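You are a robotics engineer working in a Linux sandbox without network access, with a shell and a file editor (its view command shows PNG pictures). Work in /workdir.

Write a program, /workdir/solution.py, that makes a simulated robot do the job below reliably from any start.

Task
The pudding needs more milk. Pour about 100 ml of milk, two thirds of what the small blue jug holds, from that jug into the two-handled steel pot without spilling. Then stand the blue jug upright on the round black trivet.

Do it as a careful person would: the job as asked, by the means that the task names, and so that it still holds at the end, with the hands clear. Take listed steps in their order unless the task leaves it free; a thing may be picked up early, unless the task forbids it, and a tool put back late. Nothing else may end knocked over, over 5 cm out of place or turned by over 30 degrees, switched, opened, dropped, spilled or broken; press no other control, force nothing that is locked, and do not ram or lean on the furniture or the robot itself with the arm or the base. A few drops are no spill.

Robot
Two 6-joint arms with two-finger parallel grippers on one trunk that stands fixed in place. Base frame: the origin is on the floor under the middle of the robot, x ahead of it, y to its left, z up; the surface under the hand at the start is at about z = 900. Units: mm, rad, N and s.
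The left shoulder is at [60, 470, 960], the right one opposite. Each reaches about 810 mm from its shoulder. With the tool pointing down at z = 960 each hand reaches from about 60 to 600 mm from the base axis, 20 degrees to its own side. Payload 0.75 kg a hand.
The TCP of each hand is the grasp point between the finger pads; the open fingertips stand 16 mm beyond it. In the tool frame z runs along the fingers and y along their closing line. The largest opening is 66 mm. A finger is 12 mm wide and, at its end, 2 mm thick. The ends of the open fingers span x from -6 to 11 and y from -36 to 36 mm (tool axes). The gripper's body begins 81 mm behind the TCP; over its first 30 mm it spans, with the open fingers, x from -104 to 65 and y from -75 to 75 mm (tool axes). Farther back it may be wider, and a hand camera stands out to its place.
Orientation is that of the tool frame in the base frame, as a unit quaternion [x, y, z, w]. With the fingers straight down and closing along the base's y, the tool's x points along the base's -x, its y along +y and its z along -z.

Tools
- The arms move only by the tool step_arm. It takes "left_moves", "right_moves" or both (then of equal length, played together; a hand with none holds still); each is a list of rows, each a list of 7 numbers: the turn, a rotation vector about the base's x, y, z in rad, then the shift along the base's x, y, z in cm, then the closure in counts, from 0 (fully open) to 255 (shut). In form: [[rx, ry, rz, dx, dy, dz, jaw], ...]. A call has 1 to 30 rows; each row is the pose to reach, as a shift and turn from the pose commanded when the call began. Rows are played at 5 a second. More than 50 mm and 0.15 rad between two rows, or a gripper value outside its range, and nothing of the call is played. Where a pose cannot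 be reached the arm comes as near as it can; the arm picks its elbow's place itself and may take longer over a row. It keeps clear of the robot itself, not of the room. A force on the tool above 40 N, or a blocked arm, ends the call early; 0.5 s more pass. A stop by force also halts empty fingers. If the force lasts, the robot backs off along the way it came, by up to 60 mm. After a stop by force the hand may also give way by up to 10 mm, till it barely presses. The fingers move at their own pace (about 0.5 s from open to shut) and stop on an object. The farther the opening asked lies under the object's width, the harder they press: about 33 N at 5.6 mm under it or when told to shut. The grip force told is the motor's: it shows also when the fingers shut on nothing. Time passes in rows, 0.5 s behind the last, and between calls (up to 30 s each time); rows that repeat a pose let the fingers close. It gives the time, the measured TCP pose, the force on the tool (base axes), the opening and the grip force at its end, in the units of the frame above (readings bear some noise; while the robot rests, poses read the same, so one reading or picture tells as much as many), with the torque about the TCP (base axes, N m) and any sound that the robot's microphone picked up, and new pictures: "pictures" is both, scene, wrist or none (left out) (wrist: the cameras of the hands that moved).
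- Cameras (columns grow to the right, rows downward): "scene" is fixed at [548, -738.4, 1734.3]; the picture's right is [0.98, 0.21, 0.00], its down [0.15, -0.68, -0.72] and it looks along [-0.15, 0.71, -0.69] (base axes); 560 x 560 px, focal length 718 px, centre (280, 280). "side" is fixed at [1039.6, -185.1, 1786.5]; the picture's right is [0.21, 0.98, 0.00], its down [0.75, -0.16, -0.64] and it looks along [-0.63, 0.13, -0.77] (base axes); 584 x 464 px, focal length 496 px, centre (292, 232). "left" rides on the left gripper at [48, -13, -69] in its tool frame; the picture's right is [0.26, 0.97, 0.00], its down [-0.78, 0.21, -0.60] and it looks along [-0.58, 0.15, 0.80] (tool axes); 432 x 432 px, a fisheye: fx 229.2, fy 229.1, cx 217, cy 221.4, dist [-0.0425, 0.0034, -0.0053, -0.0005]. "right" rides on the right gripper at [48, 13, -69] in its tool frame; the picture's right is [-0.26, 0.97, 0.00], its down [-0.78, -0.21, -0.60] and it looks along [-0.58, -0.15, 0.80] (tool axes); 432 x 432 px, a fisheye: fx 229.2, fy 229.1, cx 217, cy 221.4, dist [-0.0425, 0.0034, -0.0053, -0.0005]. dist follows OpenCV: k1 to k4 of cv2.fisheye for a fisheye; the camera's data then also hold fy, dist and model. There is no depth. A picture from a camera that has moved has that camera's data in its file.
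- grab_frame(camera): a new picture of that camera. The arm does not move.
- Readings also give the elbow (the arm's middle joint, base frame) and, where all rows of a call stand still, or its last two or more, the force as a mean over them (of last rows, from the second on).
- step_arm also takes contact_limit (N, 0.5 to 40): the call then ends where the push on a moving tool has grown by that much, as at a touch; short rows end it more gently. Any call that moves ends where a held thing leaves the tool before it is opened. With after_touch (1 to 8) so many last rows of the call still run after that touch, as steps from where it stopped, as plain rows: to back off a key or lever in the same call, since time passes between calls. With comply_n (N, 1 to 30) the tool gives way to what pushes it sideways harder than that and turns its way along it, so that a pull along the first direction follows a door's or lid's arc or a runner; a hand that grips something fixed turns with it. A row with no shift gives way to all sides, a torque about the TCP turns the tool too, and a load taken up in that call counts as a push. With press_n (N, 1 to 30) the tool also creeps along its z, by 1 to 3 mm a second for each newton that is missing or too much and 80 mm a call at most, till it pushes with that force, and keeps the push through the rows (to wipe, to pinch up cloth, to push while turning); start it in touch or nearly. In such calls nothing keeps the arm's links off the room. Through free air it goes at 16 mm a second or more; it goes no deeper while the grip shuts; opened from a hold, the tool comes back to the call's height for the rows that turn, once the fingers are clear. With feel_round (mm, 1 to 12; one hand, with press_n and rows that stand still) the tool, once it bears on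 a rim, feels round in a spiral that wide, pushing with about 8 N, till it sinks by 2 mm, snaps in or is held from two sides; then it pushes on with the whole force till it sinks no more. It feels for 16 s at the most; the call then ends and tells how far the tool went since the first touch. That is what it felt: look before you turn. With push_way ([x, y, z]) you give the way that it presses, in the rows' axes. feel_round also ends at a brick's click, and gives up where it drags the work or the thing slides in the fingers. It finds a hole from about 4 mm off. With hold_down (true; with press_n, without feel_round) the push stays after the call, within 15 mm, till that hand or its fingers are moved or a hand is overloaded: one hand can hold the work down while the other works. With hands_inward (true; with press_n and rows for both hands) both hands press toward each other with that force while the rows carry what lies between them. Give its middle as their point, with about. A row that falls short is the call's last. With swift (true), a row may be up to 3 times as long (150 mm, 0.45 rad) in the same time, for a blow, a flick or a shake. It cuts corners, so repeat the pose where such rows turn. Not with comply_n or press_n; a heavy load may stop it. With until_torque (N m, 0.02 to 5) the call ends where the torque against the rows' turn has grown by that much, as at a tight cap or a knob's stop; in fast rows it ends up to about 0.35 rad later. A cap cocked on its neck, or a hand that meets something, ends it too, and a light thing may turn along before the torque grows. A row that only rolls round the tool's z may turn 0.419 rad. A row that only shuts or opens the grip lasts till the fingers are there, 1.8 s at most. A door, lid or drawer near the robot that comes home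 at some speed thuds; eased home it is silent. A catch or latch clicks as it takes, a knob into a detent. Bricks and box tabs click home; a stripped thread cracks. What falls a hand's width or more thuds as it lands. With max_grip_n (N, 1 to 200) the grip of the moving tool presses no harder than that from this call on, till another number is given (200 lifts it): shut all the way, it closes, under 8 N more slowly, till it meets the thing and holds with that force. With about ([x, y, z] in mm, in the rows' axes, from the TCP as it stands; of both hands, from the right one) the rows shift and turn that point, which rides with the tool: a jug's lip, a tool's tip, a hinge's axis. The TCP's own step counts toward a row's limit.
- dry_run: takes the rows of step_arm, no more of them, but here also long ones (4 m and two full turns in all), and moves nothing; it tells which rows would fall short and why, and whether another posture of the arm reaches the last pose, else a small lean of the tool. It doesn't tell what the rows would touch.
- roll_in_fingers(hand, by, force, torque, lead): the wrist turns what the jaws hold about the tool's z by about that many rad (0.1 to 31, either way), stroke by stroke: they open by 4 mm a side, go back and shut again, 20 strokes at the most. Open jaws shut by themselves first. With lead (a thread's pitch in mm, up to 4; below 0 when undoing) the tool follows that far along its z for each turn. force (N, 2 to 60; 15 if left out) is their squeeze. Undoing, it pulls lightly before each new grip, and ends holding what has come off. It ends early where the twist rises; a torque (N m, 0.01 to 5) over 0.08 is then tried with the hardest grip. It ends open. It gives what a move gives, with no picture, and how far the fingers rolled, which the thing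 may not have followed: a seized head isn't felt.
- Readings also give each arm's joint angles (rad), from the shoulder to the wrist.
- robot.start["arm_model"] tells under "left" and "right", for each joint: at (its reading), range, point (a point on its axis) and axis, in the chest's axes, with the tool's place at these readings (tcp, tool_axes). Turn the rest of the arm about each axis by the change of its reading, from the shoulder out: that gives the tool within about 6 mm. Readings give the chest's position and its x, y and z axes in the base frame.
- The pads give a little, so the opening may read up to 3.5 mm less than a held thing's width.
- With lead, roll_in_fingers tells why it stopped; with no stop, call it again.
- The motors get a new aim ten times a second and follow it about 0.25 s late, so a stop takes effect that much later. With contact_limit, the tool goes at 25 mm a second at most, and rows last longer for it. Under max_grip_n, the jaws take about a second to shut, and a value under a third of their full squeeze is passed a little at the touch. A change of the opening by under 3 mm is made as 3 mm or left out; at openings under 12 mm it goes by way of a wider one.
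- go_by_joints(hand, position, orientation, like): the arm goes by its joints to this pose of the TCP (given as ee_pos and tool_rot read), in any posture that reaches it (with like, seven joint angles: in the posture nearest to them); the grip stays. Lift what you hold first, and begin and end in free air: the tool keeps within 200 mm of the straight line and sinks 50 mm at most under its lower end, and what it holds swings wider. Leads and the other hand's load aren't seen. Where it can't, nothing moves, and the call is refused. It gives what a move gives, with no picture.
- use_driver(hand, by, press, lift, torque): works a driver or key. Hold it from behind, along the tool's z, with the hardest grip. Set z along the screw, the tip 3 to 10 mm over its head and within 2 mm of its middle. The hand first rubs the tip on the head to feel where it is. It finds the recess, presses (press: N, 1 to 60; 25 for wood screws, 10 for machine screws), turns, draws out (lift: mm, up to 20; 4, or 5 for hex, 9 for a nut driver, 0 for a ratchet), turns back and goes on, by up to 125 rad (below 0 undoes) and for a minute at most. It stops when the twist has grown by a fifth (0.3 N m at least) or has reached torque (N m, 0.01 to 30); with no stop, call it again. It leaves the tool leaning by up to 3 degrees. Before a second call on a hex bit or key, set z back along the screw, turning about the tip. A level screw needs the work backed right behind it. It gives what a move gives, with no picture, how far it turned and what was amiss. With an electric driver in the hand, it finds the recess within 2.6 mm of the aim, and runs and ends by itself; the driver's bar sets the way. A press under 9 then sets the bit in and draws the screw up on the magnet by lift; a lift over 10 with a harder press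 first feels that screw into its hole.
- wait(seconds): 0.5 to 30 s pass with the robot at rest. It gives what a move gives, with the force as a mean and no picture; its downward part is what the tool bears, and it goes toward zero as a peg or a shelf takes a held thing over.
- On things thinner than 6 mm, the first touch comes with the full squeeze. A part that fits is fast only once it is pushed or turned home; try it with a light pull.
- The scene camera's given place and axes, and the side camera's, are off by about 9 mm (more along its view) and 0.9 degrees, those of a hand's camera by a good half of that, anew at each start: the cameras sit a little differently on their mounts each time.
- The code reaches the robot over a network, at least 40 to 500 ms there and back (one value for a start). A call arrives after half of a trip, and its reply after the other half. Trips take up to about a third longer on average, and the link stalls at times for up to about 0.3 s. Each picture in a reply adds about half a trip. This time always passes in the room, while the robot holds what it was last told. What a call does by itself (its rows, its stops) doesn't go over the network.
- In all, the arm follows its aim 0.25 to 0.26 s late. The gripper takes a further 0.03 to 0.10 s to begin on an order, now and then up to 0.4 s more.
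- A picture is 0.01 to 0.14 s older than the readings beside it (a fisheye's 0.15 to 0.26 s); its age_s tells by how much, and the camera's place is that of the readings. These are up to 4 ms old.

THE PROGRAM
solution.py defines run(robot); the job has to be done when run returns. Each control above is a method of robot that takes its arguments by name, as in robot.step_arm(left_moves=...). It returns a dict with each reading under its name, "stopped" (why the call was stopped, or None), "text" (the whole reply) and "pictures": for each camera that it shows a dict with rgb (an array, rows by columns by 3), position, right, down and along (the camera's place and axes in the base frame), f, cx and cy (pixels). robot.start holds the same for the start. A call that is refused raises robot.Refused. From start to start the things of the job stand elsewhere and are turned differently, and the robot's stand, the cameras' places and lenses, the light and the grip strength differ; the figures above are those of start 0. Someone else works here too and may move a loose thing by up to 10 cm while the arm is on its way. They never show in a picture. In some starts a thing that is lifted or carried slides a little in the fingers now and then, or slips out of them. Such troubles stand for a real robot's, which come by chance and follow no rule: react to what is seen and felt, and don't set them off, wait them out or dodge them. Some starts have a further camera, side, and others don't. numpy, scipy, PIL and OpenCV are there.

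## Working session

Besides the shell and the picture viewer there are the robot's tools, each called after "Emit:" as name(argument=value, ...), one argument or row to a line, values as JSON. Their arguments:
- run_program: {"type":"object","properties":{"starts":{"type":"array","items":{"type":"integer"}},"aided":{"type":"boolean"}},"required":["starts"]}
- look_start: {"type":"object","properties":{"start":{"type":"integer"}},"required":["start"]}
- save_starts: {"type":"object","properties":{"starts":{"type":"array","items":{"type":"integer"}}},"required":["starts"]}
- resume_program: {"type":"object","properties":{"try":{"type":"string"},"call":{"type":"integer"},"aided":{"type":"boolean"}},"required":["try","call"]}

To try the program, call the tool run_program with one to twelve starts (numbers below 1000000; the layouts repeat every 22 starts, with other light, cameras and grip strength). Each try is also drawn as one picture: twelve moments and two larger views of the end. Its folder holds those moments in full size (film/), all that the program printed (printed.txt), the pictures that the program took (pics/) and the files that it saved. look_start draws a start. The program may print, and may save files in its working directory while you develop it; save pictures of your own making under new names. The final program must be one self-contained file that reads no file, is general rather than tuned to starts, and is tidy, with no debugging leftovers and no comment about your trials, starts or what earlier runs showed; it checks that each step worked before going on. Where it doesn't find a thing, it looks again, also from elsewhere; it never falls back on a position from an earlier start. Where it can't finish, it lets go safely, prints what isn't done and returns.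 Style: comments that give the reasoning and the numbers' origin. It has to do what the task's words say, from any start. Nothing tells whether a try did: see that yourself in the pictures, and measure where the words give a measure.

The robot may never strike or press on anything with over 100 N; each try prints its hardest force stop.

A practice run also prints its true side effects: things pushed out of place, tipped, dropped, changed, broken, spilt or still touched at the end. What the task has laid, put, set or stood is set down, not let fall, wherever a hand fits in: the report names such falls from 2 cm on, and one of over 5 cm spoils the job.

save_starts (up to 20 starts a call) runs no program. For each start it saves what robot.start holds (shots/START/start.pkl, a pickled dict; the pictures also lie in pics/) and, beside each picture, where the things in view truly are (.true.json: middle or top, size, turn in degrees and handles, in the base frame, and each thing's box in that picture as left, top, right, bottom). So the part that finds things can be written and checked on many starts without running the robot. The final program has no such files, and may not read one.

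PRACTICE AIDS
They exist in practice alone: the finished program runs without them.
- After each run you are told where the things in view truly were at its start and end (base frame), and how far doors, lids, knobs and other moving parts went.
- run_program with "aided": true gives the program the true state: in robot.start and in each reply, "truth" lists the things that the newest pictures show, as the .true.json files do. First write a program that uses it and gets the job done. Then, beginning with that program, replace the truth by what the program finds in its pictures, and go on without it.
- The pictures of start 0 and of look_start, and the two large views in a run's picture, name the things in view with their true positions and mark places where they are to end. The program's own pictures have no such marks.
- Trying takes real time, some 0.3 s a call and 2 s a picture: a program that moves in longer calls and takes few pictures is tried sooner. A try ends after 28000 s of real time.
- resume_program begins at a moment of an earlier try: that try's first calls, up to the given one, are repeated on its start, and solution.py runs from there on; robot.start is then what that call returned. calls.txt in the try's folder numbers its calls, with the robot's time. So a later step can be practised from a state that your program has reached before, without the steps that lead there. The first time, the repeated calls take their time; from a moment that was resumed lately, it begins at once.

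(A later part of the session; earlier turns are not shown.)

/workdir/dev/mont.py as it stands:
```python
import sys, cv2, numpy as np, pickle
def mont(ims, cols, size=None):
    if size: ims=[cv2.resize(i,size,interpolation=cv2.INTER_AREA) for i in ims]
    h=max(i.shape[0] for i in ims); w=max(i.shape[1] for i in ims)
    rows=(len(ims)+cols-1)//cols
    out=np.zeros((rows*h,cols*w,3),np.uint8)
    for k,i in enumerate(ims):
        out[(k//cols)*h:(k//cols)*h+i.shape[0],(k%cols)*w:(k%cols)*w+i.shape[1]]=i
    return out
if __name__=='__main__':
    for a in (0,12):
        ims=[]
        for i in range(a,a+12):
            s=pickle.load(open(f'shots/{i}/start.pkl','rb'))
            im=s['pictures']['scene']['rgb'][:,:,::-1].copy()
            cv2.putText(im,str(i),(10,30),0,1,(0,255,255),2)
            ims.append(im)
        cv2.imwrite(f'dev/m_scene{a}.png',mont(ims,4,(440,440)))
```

```bash
cd /workdir; ls; ls dev; cat dev/p1_base.py
```

```text
dev
pics
runs
shots
solution.py
start0
__pycache__
dbg.py
dbg2.py
fing.pkl
fitfing.py
fitsag.py
fitshape.py
fric.py
geo.py
kin.py
lib.py
m_scene0.png
m_scene12.png
mont.py
mv.py
out.png
p1_base.py
p2_things.py
reach.py
shape.pkl
shots.py
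show.py
sol.py
summ.py
t1.py
t2.py
t3.py
t4.py
t5.py
vol.py
"""Pours 100 ml of milk from the blue jug into the steel pot and stands the jug on the trivet.

The jaws (66 mm) hardly span the jug, and it swivels when held by neck or handle, so a hand pinches its
wall, one finger inside and well above the milk. The amount follows from the jug's tilt. The arms misread
that by several degrees, so the idle hand's camera measures it against the pot's level rim. Where no one
grip reaches both the jug and its goal, the jug is stood on the counter in between and gripped anew.

Lengths are in mm, angles in rad, poses are 4 x 4 matrices. The jug's frame has its origin in the middle
of the foot, z up and x toward the spout.
"""
import copy
import itertools

import cv2
import numpy as np
from scipy.interpolate import CubicSpline
from scipy.ndimage import map_coordinates, uniform_filter1d
from scipy.spatial.transform import Rotation

inv, norm, rad = np.linalg.inv, np.linalg.norm, np.radians
UP = np.array([0., 0., 1.])
FLAT = np.array([1., 1., 0.])
COUNTER = 900.
AREA = (180, 800), (-350, 480)  # x and y of the part of the counter that the arms can work on


class Hitch(Exception):
    """A step did not work as planned; looking again and planning anew may mend it."""


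class Stuck(Exception):
    """The job cannot be finished."""


# ------------------------------------------------------------------------------------------------ poses
def spin(a, i, j):
    a = np.asarray(a, float)
    R = np.zeros(a.shape + (3, 3)) + np.eye(3)
    R[..., i, i] = R[..., j, j] = np.cos(a)
    R[..., j, i], R[..., i, j] = np.sin(a), -np.sin(a)
    return R


def rx(a):
    return spin(a, 1, 2)


def ry(a):
    return spin(a, 2, 0)


def rz(a):
    return spin(a, 0, 1)


def turn(v):
    return cv2.Rodrigues(np.asarray(v, float))[0]


def frame(R=np.eye(3), p=(0, 0, 0)):
    M = np.zeros(np.broadcast_shapes(R.shape[:-2], np.shape(p)[:-1]) + (4, 4))
    M[..., :3, :3], M[..., :3, 3], M[..., 3, 3] = R, p, 1
    return M


def shifted(M, d):
    return frame(M[..., :3, :3], M[..., :3, 3] + d)


def backed(M, d):
    """The tool's pose drawn back along the fingers."""
    return M @ frame(p=[0, 0, -d])


def apply(M, X):
    return np.asarray(X, float) @ M[:3, :3].T + M[:3, 3]


def rotvec(A, B):
    return Rotation.from_matrix(B[:3, :3] @ A[:3, :3].T).as_rotvec()


def gap(A, B):
    return norm(A[:3, 3] - B[:3, 3])


def blend(A, B, t):
    return frame(turn(t * rotvec(A, B)) @ A[:3, :3], (1 - t) * A[:3, 3] + t * B[:3, 3])


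def tilt(J):
    return np.arccos(np.clip(J[2, 2], -1, 1))


def heading(v):
    return np.arctan2(v[..., 1], v[..., 0])


def level(a):
    return np.stack([np.cos(a), np.sin(a), 0 * a], -1)


def wrap(a):
    return (a + np.pi) % (2 * np.pi) - np.pi


def unit(v):
    return v / norm(v, axis=-1, keepdims=True)


def box(x, y, z):
    return np.array(list(itertools.product(x, y, z)), float)


# ------------------------------------------------------------------------------------------------- arms
# Links and joint ranges as robot.start["arm_model"] gives them. The upper arm has a 60 mm crank.
UPPER, CRANK, FORE, HAND = np.hypot(300, 60), np.arctan2(60, 300), 300., 200.
SHOULDER = {'left': np.array([60., 470., 960.]), 'right': np.array([60., -470., 960.])}
SENSE = {'left': -1, 'right': 1}
LOW = np.array([-2.96, -1.81, 0.04, -2.96, -1.83, -2.96])
HIGH = np.array([2.96, 1.22, 3.10, 2.96, 2.19, 2.96])
STICK = np.array([3, 15, 6, 4.5, 5.5, 4]) * 1e-3  # measured: how far friction leaves each joint behind its aim
# The wrist can get 606 mm from the shoulder, but from here on the elbow's friction reads as 30 N and more,
# close to the 40 N that stop the arm.
REACH = 565.
OPEN, AJAR, SHUT = 0, 150, 255  # jaw counts; ajar is 27 mm, 12 mm to either side of the jug's wall


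def forward(q, side):
    s = SENSE[side]
    Z = rz(s * q[0])
    F = Z @ ry(q[1] + q[2])
    R = F @ rz(s * q[3]) @ ry(q[4]) @ rz(s * q[5])
    return frame(R, SHOULDER[side] + UPPER * (Z @ ry(q[1] + CRANK))[:, 2] + FORE * F[:, 2] + HAND * R[:, 2])


def wrist(M, side):
    return M[..., :3, 3] - HAND * M[..., :3, 2] - SHOULDER[side]


def inverse(M, side):
    """Joint angles for one or many tool poses, with the elbow up and the wrist bent as at the start."""
    s, w = SENSE[side], wrist(M, side)
    d, line = np.minimum(norm(w, axis=-1), UPPER + FORE - 1), np.arccos(unit(w)[..., 2])
    upper = line - np.arccos(np.clip((UPPER ** 2 + d * d - FORE ** 2) / (2 * UPPER * d), -1, 1))
    fore = line + np.arccos(np.clip((FORE ** 2 + d * d - UPPER ** 2) / (2 * FORE * d), -1, 1))
    Q = ry(-fore) @ rz(-heading(w)) @ M[..., :3, :3]
    return np.stack([s * heading(w), upper - CRANK, fore - upper + CRANK, s * heading(Q[..., 2]),
                     np.arccos(np.clip(Q[..., 2, 2], -1, 1)), s * np.arctan2(Q[..., 2, 1], -Q[..., 2, 0])], -1)


def ease(M, side):
    """The room that the arm has to spare at these tool poses, in mm; 0.1 rad of a joint count as 15 mm.

    A wrist that is straight within 0.33 rad spins its two roll joints wildly, and a wrist folded with the
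    camera block toward the forearm would bring the two together.
    """
    q = inverse(M, side)
    fold = 2.1 + 0.4 * np.minimum(np.cos(q[..., 5]), 0) - q[..., 4]
    joints = np.minimum(np.minimum(q - LOW, HIGH - q).min(-1) - 0.12, np.minimum(q[..., 4] - 0.33, fold))
    return np.minimum(REACH - norm(wrist(M, side), axis=-1), np.where(joints < 0, 500, 150) * joints)


class Arm:
    """Moves one arm so that its readings, not just its orders, arrive where they should."""

    def __init__(self, robot, side):
        self.robot, self.side, self.reply, self.jaw = robot, side, robot.start, OPEN
        self.order = self.pose  # the pose that the robot was last told; rows count from it
        self.aim = self.joints
        self.way = np.zeros(6)  # the sense in which each joint moved last

    @property
    def joints(self):
        return np.delete(self.reply[self.side + '_joint angles'], 2)  # the third of the seven readings is fixed

    @property
    def pose(self):
        return forward(self.joints, self.side)

    @property
    def opening(self):
        return self.reply[self.side + '_gripper_width']

    def toward(self, place):
        """The heading from a place to this arm's shoulder."""
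        return heading(SHOULDER[self.side] - place)

    def send(self, orders):
        rows = [[*rotvec(self.order, M), *(M[:3, 3] - self.order[:3, 3]) / 10, self.jaw] for M in orders]
        self.reply = self.robot.step_arm(**{self.side + '_moves': np.array(rows).tolist()}, pictures='none')
        if self.reply['stopped'] or 'out of reach' in self.reply['text']:
            self.order, self.way = self.pose, np.zeros(6)
            raise Hitch(self.reply['stopped'] or f'the {self.side} arm fell short of its way')
        self.order = orders[-1]

    def sag(self):
        """By how much the joints hang behind their orders, friction aside."""
        if abs(inverse(self.order, self.side) - self.joints).max() > 0.15:
            self.order = self.pose
        return inverse(self.order, self.side) - self.joints - STICK * self.way

    def lead(self, path, sag):
        """The orders that take the joints through path: ahead of it by the sag and by the friction."""
        q, orders = self.aim, []
        for goal in path:
            moving = abs(goal - q) > 1e-3
            self.way, q = np.where(moving, np.sign(goal - q), self.way), np.where(moving, goal, q)
            orders.append(forward(goal + sag + STICK * self.way, self.side))
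        self.aim = path[-1]
        return orders

    def follow(self, path, rows=14):
        """Runs through joint angles, one set a row. The sag changes on the way, so it is read anew in between."""
        for part in np.array_split(path, -(-len(path) // rows)):
            self.aim = self.joints
            orders = self.lead(part, self.sag())
            self.send(orders + orders[-1:])

    def trace(self, poses, step=12., twist=0.06):
        """Goes straight from pose to pose, by at most step and twist a row."""
        poses = [self.pose, *poses]
        along = np.cumsum([0] + [max(gap(A, B) / step, norm(rotvec(A, B)) / twist, 1e-3)
                                 for A, B in zip(poses, poses[1:])])
        at = np.interp(np.linspace(0, along[-1], int(along[-1]) + 2)[1:], along, np.arange(len(poses)))
        index = np.minimum(at.astype(int), len(poses) - 2)
        path = inverse(np.array([blend(poses[i], poses[i + 1], t - i) for i, t in zip(index, at)]), self.side)
        if abs(np.diff([self.joints, *path], axis=0)).max() > 1.:
            raise Hitch(f'the {self.side} wrist would have to flip')
        self.follow(path)

    def swing(self, M):
        """Takes the empty hand to a pose through free air, joint by joint, which needs no care for the wrist."""
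        q0, q1 = self.joints, inverse(M, self.side)
        fine = [forward(q, self.side) for q in np.linspace(q0, q1, 11)]
        rows = 10 * max(max(gap(A, B) / 25, norm(rotvec(A, B)) / 0.1) for A, B in zip(fine, fine[1:]))
        self.follow(np.linspace(q0, q1, int(rows) + 2)[1:], rows=25)

    def settle(self, within):
        for _ in range(3):
            if gap(self.pose, forward(self.aim, self.side)) > within:
                self.follow(self.aim[None])

    def grip(self, jaw):
        self.jaw = jaw
        self.send([self.order] * 6)  # the fingers need 0.5 s and may begin 0.5 s late

    def touch_down(self, most):
        """Lowers the hand in 4 mm steps till it stops following, then takes the push off again.

        Friction drowns a light touch in the force reading. But the arm gives about 1 mm for each newton,
        so three steps of which it makes less than one mean that the load stands, under some 10 N.
        """
        start, sag, self.aim = self.pose, self.sag(), self.joints
        heights = [start[2, 3]]
        for depth in np.arange(4, most, 4):
            self.send(self.lead([inverse(shifted(start, -depth * UP), self.side)], sag) * 2)
            heights.append(self.pose[2, 3])
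            if len(heights) > 4 and heights[-4] - heights[-1] < 4:
                self.send([forward(self.joints + sag, self.side)] * 2)
                return
        raise Hitch('found nothing to stand the jug on')


# ---------------------------------------------------------------------------------------------- cameras
class View:
    """A picture with its camera. free is 1 where the picture shows the room rather than the robot."""

    def __init__(self, picture, pose=None):
        self.rgb = np.asarray(picture['rgb'])
        u, _, vt = np.linalg.svd(np.array([picture['right'], picture['down'], picture['along']], float).T)
        self.pose = frame(u @ vt, picture['position']) if pose is None else pose
        self.f = np.array([picture['f'], picture.get('fy', picture['f'])], float)
        self.c = np.array([picture['cx'], picture['cy']], float)
        self.k = np.r_[picture['dist'][::-1], 1.] if picture.get('model') == 'fisheye' else None
        self.soft = cv2.GaussianBlur(self.rgb.astype(np.float32), (0, 0), 0.7)
        self.grey = np.log(self.soft.mean(2) + 10)  # as a logarithm, contrasts do not depend on the light
        self.blue = self.soft[..., 2] - self.soft[..., 0]
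        self.free = np.ones(self.blue.shape, np.uint8)

    def at(self, pose):
        other = copy.copy(self)
        other.pose = pose
        return other

    def within(self, M):
        """The same view, given in the frame M."""
        return self.at(inv(M) @ self.pose)

    def without(self, mask):
        other = copy.copy(self)
        other.free = self.free & (mask == 0)
        return other

    @property
    def eye(self):
        return self.pose[:3, 3]

    def scale(self, X):
        """Pixels per mm at a place."""
        return self.f[0] / norm(X - self.eye)

    def project(self, X):
        Q = (np.asarray(X, float) - self.eye) @ self.pose[:3, :3]
        if self.k is None:
            return Q[..., :2] / np.maximum(Q[..., 2:], 1.) * self.f + self.c
        r = np.hypot(Q[..., :1], Q[..., 1:2]) + 1e-9
        t = np.arctan2(r, Q[..., 2:])
        return t * np.polyval(self.k, np.minimum(t, 1.3) ** 2) * Q[..., :2] / r * self.f + self.c

    def ray(self, uv):
        m = (np.asarray(uv, float) - self.c) / self.f
        t = r = norm(m, axis=-1, keepdims=True) + 1e-9
        for _ in range(8):
            t = np.arctan(r) if self.k is None else r / np.polyval(self.k, np.minimum(t, 1.3) ** 2)
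        return np.concatenate([np.sin(t) * m / r, np.cos(t)], -1) @ self.pose[:3, :3].T

    def on_plane(self, uv, z):
        d = self.ray(uv)
        return self.eye + d * (z - self.eye[2]) / np.minimum(d[..., 2:], -1e-6)

    def shows(self, uv):
        return map_coordinates(self.free, [uv[..., 1], uv[..., 0]], order=0) > 0


def sample(image, uv):
    return map_coordinates(image, [uv[..., 1], uv[..., 0]], order=1, mode='nearest')


def summit(values):
    """Where each row has its greatest value, to a fraction of an index, and that value."""
    i, k = np.arange(len(values)), np.argmax(values[:, 1:-1], 1) + 1
    a, b, c = values[i, k - 1], values[i, k], values[i, k + 1]
    return k + np.clip(0.5 * (a - c) / np.minimum(a - 2 * b + c, -1e-6), -1, 1), b


def steepest(image, uv, normal, reach):
    """Where along each normal the image falls fastest: the offset in pixels, and the fall over 2 pixels."""
    s = np.arange(-reach - 1.5, reach + 1.51, 0.5)
    profile = sample(image, uv[:, None] + s[None, :, None] * normal[:, None])
    k, fall = summit(profile[:, :-4] - profile[:, 4:])
    return s[2] + 0.5 * k, fall


def improve(x, offsets, misses, weights, spread):
    """One Gauss-Newton step that moves offsets(x) by misses; spread says how far x may stray from 0."""
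    here = offsets(x)
    D = np.stack([(offsets(x + 1e-4 * e) - here) / 1e-4 for e in np.eye(len(x))], 1)
    prior = 1 / np.array(spread, float) ** 2
    return x + np.linalg.solve(D.T @ (weights[:, None] * D) + np.diag(prior), D.T @ (weights * misses) - prior * x)


def nominal_mount(side):
    """A hand's camera in the tool frame, as the task gives it."""
    s = -SENSE[side]
    u, _, vt = np.linalg.svd(np.array([[0.2562 * s, 0.9666, 0], [-0.7755, 0.2058 * s, -0.597],
                                       [-0.5772, 0.1527 * s, 0.8022]]).T)
    return frame(u @ vt, [47.8, -12.6 * s, -69.8])


# A finger in the tool frame, y counted outward from its pad, as measured in the hands' pictures:
# three straight edges of its outline, and its girth as z, least x, greatest x and thickness.
FINGER_EDGES = np.array([[[7.76, 3.68, 12.43], [16.17, 21.76, -29.45]],
                         [[-26.0, 6.47, -47.95], [-5.09, 0.7, 9.54]],
                         [[-3.27, 0.1, 14.06], [3.44, 0, 16.37]]])
FINGER_GIRTH = np.array([[-62, -30, 24, 36], [-44, -26, 24, 36], [-30, -21, 19, 24], [17, -7, 9, 5]], float)


def finger_outline(view):
    """Points on the outline of the open fingers and their outward normals in the picture."""
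    X, N = [], []
    for s in (1, -1):
        for (a, b), n in zip(FINGER_EDGES, (14, 22, 5)):
            P = (np.linspace(a, b, n) + [0, 33, 0]) * [1, s, 1]
            t = unit(np.gradient(view.project(P), axis=0))
            X.append(P)
            N.append(s * np.stack([t[:, 1], -t[:, 0]], 1))
    return np.concatenate(X), np.concatenate(N)


def find_mount(pictures, side):
    """The camera's true place on the hand, from the dark, open fingers, and the share of their outline found.

    Only the background differs between the pictures, so the brightest of them at each pixel shows the
    fingers best.
    """
    bright = np.max([cv2.GaussianBlur(np.asarray(p['rgb'], np.float32).mean(2), (0, 0), 0.6) for p in pictures], 0)
    root = cv2.GaussianBlur(np.sqrt(bright + 4), (0, 0), 0.6)
    home = nominal_mount(side)
    view = View(pictures[0], home)

    def mounted(x):
        return view.at(frame(turn(x[:3]) @ home[:3, :3], home[:3, 3] + x[3:]))

    X, N = finger_outline(view)
    shifts = box(*[np.arange(-18, 18.1, 1.5)] * 3)  # over three times the mount's stated error
    uv = view.project(X - shifts[:, None])
    outside, inside = sample(root, uv + 4 * N), sample(root, uv - 4 * N)
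    score = (np.clip(outside - inside, -1, 3) - np.clip(inside - 9, 0, 2)).mean(1) - 0.001 * (shifts ** 2).sum(1)
    x = np.r_[0, 0, 0, shifts[score.argmax()]]
    for reach in (6, 5, 4, 3, 2, 2, 2):
        X, N = finger_outline(mounted(x))
        miss, rise = steepest(-bright, mounted(x).project(X), N, reach)
        x = improve(x, lambda x: (mounted(x).project(X) * N).sum(1), miss,
                    4 * (rise > 15) / (1 + (4 * miss / reach) ** 2) ** 2, [0.006] * 3 + [5] * 3)
    return mounted(x).pose, ((abs(miss) < 0.7) & (rise > 15)).reshape(2, -1).mean(1).min()


def finger_mask(view, opening):
    """The pixels that the fingers cover, for a view given in their tool frame."""
    mask = np.zeros(view.blue.shape, np.uint8)
    z = np.linspace(-62, 17, 20)
    x0, x1, y = (np.interp(z, FINGER_GIRTH[:, 0], FINGER_GIRTH[:, k]) for k in (1, 2, 3))
    t = np.linspace(0, 1, 4)[:, None]
    P = np.concatenate([np.stack(np.broadcast_arrays(x, t * (y + 1) - 1 + opening / 2, z), -1) for x in (x0, x1)])
    for s in (1, -1):
        uv = view.project(P * [1, s, 1]).astype(np.int32)
        for k in range(len(z) - 1):
            cv2.fillConvexPoly(mask, cv2.convexHull(uv[:, k:k + 2].reshape(-1, 2)), 1)
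    return mask
```

```bash
cd /workdir; cat dev/p2_things.py; cat dev/dbg2.py
```

```text
# ---------------------------------------------------------------------------------------------- the jug
# Its shape, fitted to pictures from all sides: the body's radius over the height, and the handle's middle line.
PROFILE = CubicSpline([1, 6, 14, 22, 30, 38, 48, 58, 68, 78, 86, 93, 98.5],
                      [27.62, 29.31, 31.96, 34.44, 36.56, 37.12, 35.67, 33.46, 31.19, 29.39, 29.42, 30.39, 31.07],
                      bc_type='natural')
HANDLE = np.array([[-28.04, 77.85], [-38.62, 85.73], [-51.77, 86.69], [-65.12, 79.78], [-71.79, 65.57],
                   [-66.65, 49.17], [-50.89, 32.11], [-35.48, 29.3]])
WALL, GLAZE = 3., 78.  # the wall's thickness; inside, the blue glaze reaches down to this height
LIP, MOUTH, MIDDLE = np.array([37., 0., 100.]), 100 * UP, 60 * UP


def rings(r, z, phi=np.linspace(-np.pi, np.pi, 73)):
    """Level rings round the jug's axis, drawn out toward the spout in the top 25 mm."""
    r, z = np.asarray(r, float)[:, None], np.asarray(z, float)[:, None]
    r = r + 8.51 * np.clip((z - 75) / 25, 0, 1) ** 0.81 * np.exp(-(wrap(phi) / 0.34) ** 2)
    return np.stack([r * np.cos(phi), r * np.sin(phi), z + 0 * phi], -1)


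class JugShape:
    """The jug's blue surface. Views are given in the jug's frame."""

    def __init__(self):
        z, a, inner = np.linspace(1, 98.5, 27), np.linspace(0, np.pi, 5)[1:], np.linspace(95, GLAZE, 5)
        r = PROFILE(z)
        self.body = rings(np.r_[r[0] - 4, r[0] - 1, r, r[-1] + WALL / 2 * (np.cos(a) - 1), PROFILE(inner) - WALL],
                          np.r_[0, 0.1, z, 98.5 + WALL / 2 * np.sin(a), inner])
        line, t = CubicSpline(np.arange(8), HANDLE, bc_type='natural'), np.linspace(0, 7, 24)
        n, a = unit(line(t, 1))[:, ::-1] * [1, -1], np.linspace(0, 2 * np.pi, 13)
        xz = line(t)[:, None] + 4.11 * np.cos(a)[None, :, None] * n[:, None]  # the handle is 8 by 12 mm thick
        self.handle = np.stack([xz[..., 0], 6.22 * np.sin(a) + 0 * xz[..., 0], xz[..., 1]], -1)
        self.normals = [unit(np.cross(np.gradient(G, axis=1), np.gradient(G, axis=0)))
                        for G in (self.body, self.handle)]
        self.normals[1] *= -np.sign(self.normals[1][13, 0, 0])
        self.hull = np.r_[self.body[[1, 12, 29], :72:6].reshape(-1, 3), self.handle[6:20:3, :12:3].reshape(-1, 3)]

    def mask(self, view, zoom=1, inside=False):
        """The pixels that are blue; with inside, also those of the white inside."""
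        mask = np.zeros(np.array(view.blue.shape) * zoom, np.uint8)
        body, handle = (np.round(((view.project(G) + 0.5) * zoom - 0.5).clip(-3000, 3000) * 16).astype(np.int32)
                        for G in (self.body, self.handle))
        for uv in (body[:-7], handle):
            for k in range(len(uv) - 1):
                cv2.fillConvexPoly(mask, cv2.convexHull(uv[k:k + 2].reshape(-1, 2)), 1, 8, 4)
        if view.eye[2] > MOUTH[2] and not inside:
            white = np.ones_like(mask)
            for uv in body[-8:]:
                white &= cv2.fillPoly(np.zeros_like(mask), [uv], 1, 8, 4)
            mask &= 1 - white
        return mask

    def outline(self, view):
        """Points where the blue ends in the picture, and their outward normals there."""
        X, N = [], []
        for G, n in zip((self.body, self.handle), self.normals):
            facing = ((G - view.eye) * n).sum(-1)
            for a, b in ((np.s_[:-1], np.s_[1:]), (np.s_[:, :-1], np.s_[:, 1:])):
                cut = facing[a] * facing[b] < 0
                t = (facing[a][cut] / (facing[a][cut] - facing[b][cut]))[:, None]
                X.append(G[a][cut] * (1 - t) + G[b][cut] * t)
                N.append(n[a][cut] * (1 - t) + n[b][cut] * t)
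        X, N = np.concatenate(X), np.concatenate(N)
        uv = view.project(X)
        N = unit(view.project(X + 0.05 * N) - uv + 1e-12)
        mask, seen = self.mask(view, 2), view.shows(uv)
        for d, blue in ((-1.5, 1), (1.5, 0), (3, 0)):
            seen &= map_coordinates(mask, ((uv + d * N) * 2 + 0.5).T[::-1], order=0, cval=2) == blue
        return X[seen], N[seen]


JUG = JugShape()


def fit_jug(view, J, error=8., lean=0.1):
    """Lays the jug's outline on the blue edges, from a pose that is off by up to error and lean.

    Gives the pose and the share of the outline that lies on an edge: over 0.8 for a good fit in plain
    view, under 0.4 for a wrong one.
    """
    def moved(x):
        R = turn(x[:3])
        return J @ frame(R, MIDDLE - R @ MIDDLE + x[3:])

    x = np.zeros(6)
    for reach in np.round(np.geomspace(max(error * view.scale(apply(J, MIDDLE)), 2), 1.6, 8).clip(2)):
        X, N = JUG.outline(view.within(moved(x)))
        if len(X) < 30:
            return J, 0.
        miss, fall = steepest(view.blue, view.within(moved(x)).project(X), N, reach)
        sharp = fall > max(4., 0.25 * np.percentile(fall, 70))
        x = improve(x, lambda x: (view.within(moved(x)).project(X) * N).sum(1), miss,
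                    sharp / (1 + (3 * miss / reach) ** 2) ** 2 / (reach / 2) ** 2, [lean, lean, 0.5, 25, 25, 25])
    return moved(x), np.mean(sharp & (abs(miss) < 1))


def blueness(view):
    """About 0.4 on the jug and 0 on white or grey things, whatever the light's colour."""
    white = view.soft[view.grey >= np.percentile(view.grey, 70)].mean(0)
    r, g, b = np.moveaxis(view.soft * white.mean() / white, -1, 0)
    return ((b - np.maximum(r, g)) / (b + 15)).astype(np.float32) * view.free


def match(view, blue, J, span):
    """Slides the jug's silhouette by up to span mm to where it covers the blue best: the overlap and that pose."""
    mask = JUG.mask(view.within(J))
    x, y, w, h = cv2.boundingRect(mask)
    if min(w, h) < 8:
        return 0., J
    n = int(span * view.scale(apply(J, MIDDLE))) + 1
    shape = np.pad(mask[y:y + h, x:x + w], 5).astype(np.float32)

    def total(image, weight):
        window = np.pad(image.astype(np.float32), n + 5)[y:y + h + 2 * n + 10, x:x + w + 2 * n + 10]
        return cv2.matchTemplate(window, weight, cv2.TM_CCORR)

    either = np.maximum(total(view.free, shape) + total(blue, 1 - shape), 0.35 * shape.sum())
    _, overlap, _, (dx, dy) = cv2.minMaxLoc(total(blue, shape) / either)
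    R = turn(np.cross(*view.ray(np.array([[0, 0], [dx - n, dy - n]]) + [x + w / 2, y + h / 2])))
    return overlap, frame(R, view.eye - R @ view.eye) @ J


def refind_jug(view, guesses, span):
    """The best fit from among rough guesses, which may be off by span across the view."""
    blue = np.clip(6 * blueness(view) - 0.5, 0, 1)
    matches = sorted((match(view, blue, J, span) for J in guesses), key=lambda m: -m[0])
    return max((fit_jug(view, J) for _, J in matches[:3]), key=lambda fit: fit[1])


def find_jug(view, base):
    """The jug standing at the height base anywhere in the picture: its pose (or None) and the fit's share."""
    blue = blueness(view)
    core = cv2.morphologyEx((blue > 0.22).astype(np.uint8), cv2.MORPH_OPEN, np.ones((3, 3)))
    count, labels, stats, middles = cv2.connectedComponentsWithStats(
        cv2.morphologyEx(core, cv2.MORPH_CLOSE, np.ones((9, 9))))
    found = [(0., None, 0.)]
    for k in range(1, count):
        spot = view.on_plane(middles[k], base + MIDDLE[2])
        size = stats[k, cv2.CC_STAT_AREA] / view.scale(spot) ** 2  # the whole jug shows about 6000 square mm
        if not 500 < size < 20000 or not all(a < c < b for c, (a, b) in zip(spot, AREA)):
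            continue
        share, tries = np.clip(2.5 * blue / np.percentile(blue[labels == k], 70) - 0.6, 0, 1), []
        for yaw in rad(np.arange(0, 360, 15)):
            middle = spot
            for span in (45, 12):
                overlap, J = match(view, share, frame(rz(yaw), middle - MIDDLE), span)
                middle = view.on_plane(view.project(apply(J, MIDDLE)), spot[2])
            tries.append((overlap, frame(rz(yaw), middle - MIDDLE)))
        for overlap, J in sorted(tries, key=lambda t: -t[0])[:4]:
            if overlap > 0.4:
                J, quality = fit_jug(view, J, lean=0.05)
                found.append((quality * match(view, share, J, 0)[0], J, quality))
    return max(found, key=lambda f: f[0])[1:]


def milk_in(view, J):
    return None


# --------------------------------------------------------------------------------------- pot and trivet
RIM_Z, RIM_IN, RIM_OUT = 1001., 105., 115.5  # the pot's flanged rim
EAR_Z, EAR_R, EAR_AT = 985., 46., 111.  # its handles are loops of this radius, this far from its middle
TRIVET_Z, TRIVET_R = 918., 90.
GRID, BORDER = 2., 60  # views from above: mm a pixel, and the pixels by which they exceed AREA


def from_above(view, z):
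    """The level plane at the height z as the view shows it: its points, their grey, and which are seen."""
    x, y = (np.arange(a - GRID * BORDER, b + GRID * BORDER, GRID) for a, b in AREA)
    X = np.stack(np.broadcast_arrays(x[:, None], y[None], z), -1)
    uv = view.project(X)
    seen = view.shows(uv) & (unit(X - view.eye) @ view.pose[:3, 2] > 0.45)
    return X, sample(view.grey, uv), cv2.erode(seen.astype(np.uint8), np.ones((3, 3)))


def edges(grey, seen, strong):
    """The gradient as a complex number, of a size that levels off at 1 for strong edges."""
    g = (cv2.Sobel(grey, cv2.CV_32F, 0, 1) + 1j * cv2.Sobel(grey, cv2.CV_32F, 1, 0)) / 8 * seen
    return g / np.sqrt(abs(g) ** 2 + strong ** 2)


def ring_mean(image, r0, r1, order=0):
    """The mean over a ring round each pixel. Of edges, order 1 takes the outward part; of their squares,
    order 2 takes how much more they run along the ring than across it."""
    n = int(r1 / GRID) + 1
    d = GRID * (np.arange(-n, n + 1)[:, None] + 1j * np.arange(-n, n + 1)[None])
    ring = (abs(d) >= r0) & (abs(d) <= r1)
    kernel = ring * np.exp(1j * order * np.angle(d)) / ring.sum()
    return sum(cv2.filter2D(part(image).astype(np.float32), -1, part(kernel), borderType=cv2.BORDER_CONSTANT)
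               for part in (np.real, np.imag))


def peak(X, score, least):
    score = score[BORDER:-BORDER, BORDER:-BORDER]
    i, j = np.unravel_index(score.argmax(), score.shape)
    return X[i + BORDER, j + BORDER] if score[i, j] > least else None


SIZES = (0.91, 0.955, 1., 1.045, 1.09)  # a camera that is a few degrees off shows things that much off in size


def find_pot(view):
    """The middle of the pot's rim: a band of ring-shaped glints round a light inside. None if not in view."""
    X, grey, seen = from_above(view, RIM_Z)
    if not seen.any():
        return None
    lines = edges(grey, seen, 0.04) ** 2
    score = np.max([ring_mean(lines, s * RIM_IN - 1, s * RIM_OUT + 2, 2) for s in SIZES], 0)
    light = ring_mean(seen * (grey > np.percentile(grey[seen > 0], 85) - 0.8), 0, 95) > 0.3
    return peak(X, light * score / np.maximum(ring_mean(seen, RIM_IN, RIM_OUT), 0.6), 0.36)


def find_trivet(view):
    """The middle of the trivet's top: a dark ring on the light counter. None if not in view."""
    X, grey, seen = from_above(view, TRIVET_Z - 3)
    g = edges(grey, seen, 0.06)
    score = np.max([ring_mean(g, s * TRIVET_R - 3, s * TRIVET_R + 4, 1) /
                    np.maximum(ring_mean(seen, s * TRIVET_R - 3, s * TRIVET_R + 4), 0.45) for s in SIZES], 0)
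    middle = peak(X, score, 0.6)
    return None if middle is None else middle + 3 * UP


def fit_rim(view, pot):
    """The pose of the pot's rim from close by, and the share of it that was found.

    What the steel mirrors varies, but the flange always shows as a band of sharp lines between smooth
    walls. Its middle is sought in 60 sectors.
    """
    sectors = np.linspace(0, 2 * np.pi, 60, endpoint=False)
    fan, middle = level(sectors[:, None] + rad(np.linspace(-2.4, 2.4, 5))), (RIM_IN + RIM_OUT) / 2
    X, x = middle * level(sectors), np.zeros(5)

    def rim(x):
        return frame(turn([x[0], x[1], 0]), pot + x[2:])

    for reach in (16, 12, 9, 6, 4, 4):
        local, r = view.within(rim(x)), middle + np.arange(-reach - 14, reach + 14.1, 0.5)
        uv = local.project(fan[:, :, None] * r[:, None])
        slope = abs(np.gradient(sample(view.grey, uv).mean(1), axis=1))
        lines = slope / (slope + 0.012)
        k, contrast = summit((uniform_filter1d(lines, 25) - uniform_filter1d(lines, 57))[:, 27:-27])
        here = local.project(X)
        N = unit(local.project(X + UP * 0 + np.cross(UP, X) * 1e-3) - here)[:, ::-1] * [1, -1]
        miss = ((local.project(level(sectors) * (r[27] + 0.5 * k)[:, None]) - here) * N).sum(1)
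        found = (contrast > 0.05) & view.shows(uv[:, 2, 28:-28]).all(1)
        x = improve(x, lambda x: (view.within(rim(x)).project(X) * N).sum(1), miss,
                    found / (1 + (3 * miss / reach) ** 2) ** 2 / (reach / 4) ** 2, [0.07, 0.07, 30, 30, 30])
    return rim(x), np.mean(found & (abs(miss) < 1.5))


def find_ears(views):
    """The heading of the line through the pot's handles, from views paired with where each shows the pot."""
    headings, score = rad(np.arange(0, 180, 3)), 0
    arc = level(np.linspace(-1.2, 1.2, 15))[:, None] * np.arange(EAR_R - 14, EAR_R + 4, 1.5)[:, None] + [EAR_AT, 0, 0]
    X = np.einsum('hij,arj->hari', rz(np.r_[headings, headings + np.pi]), arc)
    for view, pot in views:
        uv = view.project(X + pot * FLAT + EAR_Z * UP)
        slope = abs(np.diff(sample(view.grey, uv), axis=2)).mean(2) * view.shows(uv).all(2)
        score = score + (slope / (slope + 0.03)).mean(1).reshape(2, -1).sum(0)
    return headings[np.argmax(score)]


def find_counter(view):
    """Places on the bare counter, and how far each is from its edge or from anything else on it."""
    X, grey, seen = from_above(view, COUNTER)
    plain = (seen > 0) & (abs(edges(cv2.GaussianBlur(grey, (0, 0), 1), seen, 0.03)) < 0.7)
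    plain &= grey > np.percentile(grey[plain], 75) - 0.55
    return X, plain


import pickle, sys, glob, json
sys.path.insert(0,'/workdir/dev')
from sol import *
from mont import mont
np.set_printoptions(suppress=True,precision=2,linewidth=170)
deg=np.degrees
def truth(r,name):
    t=[t for t in r.get('truth',[]) if t['name']==name and 'centre' in t]; return t[0] if t else None
def true_jug(j):
    R=rz(np.radians(j['yaw']+180)); return frame(R,np.array([*j['centre'][:2],j['foot_top_z'][0]])+R[:,0]*18.4)
def show(M): return f"{M[:3,3].round(1)} {np.degrees(Rotation.from_matrix(M[:3,:3]).as_rotvec()).round(1)}"
def overlay(view,J=None,z=2,gamma=0.7,pts=None,text=None):
    im=(255*(view.rgb[:,:,::-1]/255.)**gamma).astype('uint8'); im=cv2.resize(im,None,fx=z,fy=z,interpolation=cv2.INTER_CUBIC)
    if J is not None:
        X,_=JUG.outline(view.within(J))
        for u in view.within(J).project(X): cv2.circle(im,tuple(np.round((u+.5)*z-.5).astype(int)),1 if z>2 else 0,(0,255,255),-1)
    if pts is not None:
        for u in view.project(np.asarray(pts).reshape(-1,3)): cv2.circle(im,tuple(np.round((u+.5)*z-.5).astype(int)),1 if z>1 else 0,(0,0,255),-1)
    if text is not None: cv2.putText(im,str(text),(5,22),0,0.7,(0,255,255),2)
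    return im
def out(ims,cols): cv2.imwrite('/workdir/dev/out.png',mont(ims,cols))
def shot(i):
    s=pickle.load(open(f'/workdir/shots/{i}/start.pkl','rb')); th={}
    for k in (i%22,i%22+22):
        for f in glob.glob(f'/workdir/shots/{k}/pics/*.true.json'):
            for t in json.load(open(f))['things']:
                if 'centre' in t: th[t['name']]=t
                elif t['name']=='trivet': th.setdefault('trivet',{'centre':t['top']})
    return s,th
def hview(pic,r,cam,m=None):
    m=shifted(nominal_mount(cam),[4,0,-7]) if m is None else m; v=View(pic,m); v=v.without(finger_mask(v,r[cam+'_gripper_width'])); return v.at(forward(np.delete(r[cam+'_joint angles'],2),cam)@m)
def shot_view(s,cam):
    return hview(s['pictures'][cam],s,cam) if cam in ('left','right') else View(s['pictures'][cam])
def circle(P,r,n=90): return apply(P,r*level(np.linspace(0,2*np.pi,n)))
```

```bash
cd /workdir; cat dev/t5.py; echo ------; cat dev/dbg.py; echo ------; cat solution.py; echo -----; cat dev/t2.py; ls runs | tail -30
```

```text
from dbg2 import *
import sol, time
# ring scores: true peak against best false peak
log=[]
def spy(X,score,least):
    log.append((X[60:-60,60:-60],score[60:-60,60:-60])); return X[0,0]
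sol.peak=spy
for cam in ('scene','side','left','right'):
    P=[];T=[];Ea=[]
    for i in range(40):
        s,th=shot(i)
        if cam not in s['pictures']: continue
        v=shot_view(s,cam); log.clear(); find_pot(v); find_trivet(v)
        for (X,sc),name,A in zip(log,('steel pot','trivet'),(P,T)):
            if name not in th: continue
            d=norm(X[...,:2]-th[name]['centre'][:2],axis=-1); A.append((sc[d<70].max(),sc[d>=70].max()))
        if cam in('scene','side'):
            X,sc=log[0]; p=X[np.unravel_index(sc.argmax(),sc.shape)]; Ea.append(round(deg(wrap(2*(find_ears([(v,p)])-rad(th['steel pot']['yaw'])))/2)))
    for n,A in (('pot',P),('triv',T)):
        A=np.array(A); print(cam,n,'true',np.sort(A[:,0])[[0,1,2,3,5,10,20]],'false',np.sort(A[:,1])[::-1][:5])
    print(Ea)
------
import pickle, sys, glob
from lib import *
from mont import mont
np.set_printoptions(suppress=True,precision=2,linewidth=170)
def truth(r,name): return [t for t in r['truth'] if t['name']==name and 'centre' in t][0]
def true_jug(r):
    j=truth(r,'milk jug'); R=rz(np.radians(j['yaw']+180)); return frame(R,np.array([*j['centre'][:2],j['foot_top_z'][0]])+R[:,0]*18.4)
def show(M): return f"{M[:3,3]} {np.degrees(Rotation.from_matrix(M[:3,:3]).as_rotvec())}"
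def overlay(view,J=None,z=2,gamma=0.7,pts=None):
    im=(255*(view.rgb[:,:,::-1]/255.)**gamma).astype('uint8'); im=cv2.resize(im,None,fx=z,fy=z,interpolation=cv2.INTER_CUBIC)
    if J is not None:
        _,uv,_=JUG.outline(view.at(inv(J)@view.pose))
        for u in uv: cv2.circle(im,tuple(np.round((u+.5)*z-.5).astype(int)),1 if z>1 else 0,(0,255,255),-1)
    if pts is not None:
        for u in np.asarray(pts).reshape(-1,2): cv2.circle(im,tuple(np.round((u+.5)*z-.5).astype(int)),1 if z>1 else 0,(0,0,255),-1)
    return im
def out(ims,cols): cv2.imwrite('/workdir/dev/out.png',mont(ims,cols))
class Spy:
    """logs every call and reply"""
    def __init__(s,robot):
        s._r=robot; s.start=robot.start; s.Refused=robot.Refused; s.log=[('start',{},robot.start)]; s.f=open('log.txt','a')
    def __getattr__(s,n):
        def call(*a,**k):
            r=getattr(s._r,n)(*a,**k); s.log.append((n,k,r)); return r
        return call
    def say(s,*a): print(len(s.log)-1,*a,file=s.f,flush=True)
    def save(s): pickle.dump(s.log,open('log.pkl','wb'))
def look_at(campos,target,up,side='left'):
    m=nominal_mount(side); a=unit(np.array(target,float)-campos)
    def fr(a,u): u=unit(u-a*(a@u)); return np.array([a,u,np.cross(a,u)]).T
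    R=fr(a,np.array(up,float))@fr(m[:3,2],np.array([-1.,0,0])).T
    return frame(R,campos-R@m[:3,3])
def grasp(beta,z=84.,x=0.):
    return frame(ry(beta)@np.diag([1.,-1,-1]),[x,0,z])
def hand_view(arm,mount):
    pic=arm.robot.grab_frame(camera=arm.side)['pictures'][arm.side]
    v=View(pic,mount); v.free=finger_mask(v,arm.opening); v.pic=pic; return v.at(arm.pose@mount)
def refind(v,J):
    m=JUG.mask(v.at(inv(J)@v.pose),1); b=blue_mask(v)
    n,lab,stt,ce=cv2.connectedComponentsWithStats(b); k=max(range(1,n),key=lambda k:((lab==k)&(m>0)).sum())
    a=v.ray(np.argwhere(m&v.free).mean(0)[::-1]); c=v.ray(ce[k]); R=turn(np.cross(a,c)); return fit_jug(v,frame(R,v.eye-R@v.eye)@J)
def pinch(phi,beta,cam):
    W=frame(rz(phi-np.pi/2)); return W@frame(ry(beta)@np.diag([cam,-cam,-1.]),[0,27.5,88])
def tj(r):
    return [(t['centre'],t['tilt']) for t in r.get('truth',[]) if t['name']=='milk jug']
------
import sys, os; sys.path.insert(0,'/workdir/dev')
from dbg import *
def run(robot):
    robot=Spy(robot)
    try: go(robot)
    finally: robot.save()
def go(robot):
    say=robot.say; st=int(os.getcwd().split('start')[1])
    side='right'; A=Arm(robot,side); J=true_jug(robot.start); pot=np.array(truth(robot.start,'steel pot')['centre'])
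    beta=rad(20 if st==2 else 10)
    G0=frame(pinch(-np.pi/2,-beta,1)[:3,:3],[0,0,88]); G=pinch(-np.pi/2,-beta,1); mount=nominal_mount(side)
    pics=[robot.start['pictures'][side]]
    for off in ([90,0,110],[50,0,70]):
        A.swing(J@shifted(G0,off),hold=1); A.settle(); v=hand_view(A,mount); pics.append(v.pic); say(stretch(A.pose,side),A.joints,A.reply['stopped'])
    mount,g=find_mount(pics,side); say('mount',mount[:3,3]-nominal_mount(side)[:3,3],g)
    v=v.at(A.pose@mount); J,g=refind(v,J); say('jug',show(J),g)
    A.jaw=150
    def rel(): return show(inv(J)@A.pose@inv(frame(G[:3,:3])))
    def back(d): return J@G@frame(p=[0,0,-d])
    for d in (52,25,0):
        A.slide(back(d),step=5,hold=1); A.settle(0.8); v=hand_view(A,mount); J,g=fit_jug(v,J); say('in',rel(),round(g,2),A.reply[side+'_contact_force'])
    A.grip(255,rows=7); v=hand_view(A,mount); J,g=fit_jug(v,J); say('shut',rel(),round(g,2),A.opening)
    H=inv(A.pose)@J; home=A.pose
    def check(tag,keep=True):
        nonlocal H
        v=hand_view(A,mount); J1,g=fit_jug(v,A.pose@H); H1=inv(A.pose)@J1
        if not keep: H=H1
        say(tag,'hand in jug',show(inv(H1)@inv(frame(G[:3,:3]))),round(g,2),A.opening,'lip',apply(A.pose@H,[37,0,100]),round(np.degrees(np.arccos((A.pose@H)[2,2])),1),tj(robot.log[-1][2]),A.reply['time_s'],A.reply[side+'_contact_force'],A.reply['stopped'])
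    A.slide(shifted(A.pose,[0,0,30]),step=5,hold=1); check('lift',False)
    a0=heading(SHOULDER[side]-pot); az=a0-rad(25); lip=pot*[1,1,0]+level(a0)*20+[0,0,1095]
    def at(t,lip): Q=rz(az)@ry(rad(t)); return frame(Q,lip-Q@[37,0,100])
    A.slide(shifted(A.pose,[-20,-50,100]),hold=1); check('high')
    A.swing(at(15,lip+level(a0)*110+[0,0,25])@inv(H),step=15,twist=0.06,hold=1); check('turned')
    A.swing(at(35,lip)@inv(H),step=8,twist=0.03,hold=1); A.settle(); check('over')
    for t in (42,48,52,56,60,64,68,72):
        A.slide(at(t,lip)@inv(H),twist=0.015,hold=5); check(f't{t}'); robot.wait(seconds=4); check(f't{t}b')
    robot.wait(seconds=5); check('t72c'); robot.grab_frame(camera='scene')
    for t in (68,60,45,30):
        A.slide(at(t,lip)@inv(H),twist=0.04,hold=3); check(f'back{t}')
    A.swing(at(10,lip+level(a0)*110+[0,0,25])@inv(H),step=15,twist=0.06,hold=1); check('upright')
    A.swing(shifted(home,[-20,-50,130]),step=15,twist=0.06); A.slide(shifted(home,[0,0,25]),hold=1); A.settle(); check('above')
    for z in (15,10,5,0,-3,-6):
        A.slide(shifted(home,[0,0,z]),hold=3); say(z,A.pose[:3,3]-home[:3,3],A.reply[side+'_contact_force'],A.order[:3,3]-A.pose[:3,3])
    check('down'); A.grip(150); J=A.pose@H
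    A.slide(A.pose@frame(p=[0,0,-50]),step=5); A.jaw=0; v=hand_view(A,mount)
    A.slide(J@shifted(G0,[50,0,70]),hold=2); hand_view(A,mount)
-----
from dbg import *
ims=[]
for f in sorted(glob.glob('/workdir/runs/00[56]_start*/log.pkl')):
    L=pickle.load(open(f,'rb')); st=int(f.split('start')[1].split('/')[0])
    pics=[r['pictures']['left'] for r in L if 'left' in r.get('pictures',{}) and r['left_gripper_width']>65]
    mount,g=find_mount(pics,'left'); 
    for r in [r for r in L if r.get('tag')=='level'][-1:]:
        M=forward(np.delete(r['left_joint angles'],2)); v=View(r['pictures']['left'],mount); v.free=finger_mask(v,66); v=v.at(M@mount)
        J=true_jug(L[0]); m=JUG.mask(v.at(inv(J)@v.pose),1); b=blue_mask(v)
        n,lab,stt,ce=cv2.connectedComponentsWithStats(b); k=max(range(1,n),key=lambda k:((lab==k)&(m>0)).sum())
        a=v.ray(np.argwhere(m&v.free).mean(0)[::-1]); c=v.ray(ce[k]); R=turn(np.cross(a,c)); J0=frame(R,v.eye-R@v.eye)@J
        J1,g=fit_jug(v,J0); w=v.at(inv(J1)@v.pose); ph=heading(-w.eye)+np.linspace(-1.2,1.2,120); z=np.arange(99,20,-0.5)
        uv=w.project(rings(PROFILE(z)-WALL,z,wrap(ph))); im=cv2.remap(v.soft,*np.moveaxis(uv.astype(np.float32),-1,0),cv2.INTER_LINEAR)
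        bl=(im[:,30:90,2]-im[:,30:90,0]).mean(1); gr=im[:,40:80].mean((1,2)); 
        d=np.gradient(bl); k1=np.argmin(d*(z>66)*(z<90)); d=np.gradient(gr); k2=np.argmax(d*(z<68)*(z>40))
        print(f[14:27],'glaze',z[k1],'milk',z[k2],'gray',gr[k2-6].round(),gr[k2+6].round(),w.eye)
        im=cv2.resize((255*(im[:,:,::-1]/255)**0.6).astype('uint8'),None,fx=2,fy=2)
        for zz in range(30,100,10): cv2.putText(im,str(zz),(0,int((99-zz)*4)+4),0,0.4,(0,255,255),1)
        ims.append(im)
out(ims,7)
003_start4
004_start8
005_start0
005_start10
005_start12
005_start13
005_start18
005_start2
005_start21
005_start7
006_start11
006_start14
006_start18
006_start2
006_start21
006_start8
007_start15
008_start15
009_start15
009_start37
009_start59
009_start81
010_start15
010_start37
010_start59
010_start81
011_start15
011_start37
012_start2
012_start24
```

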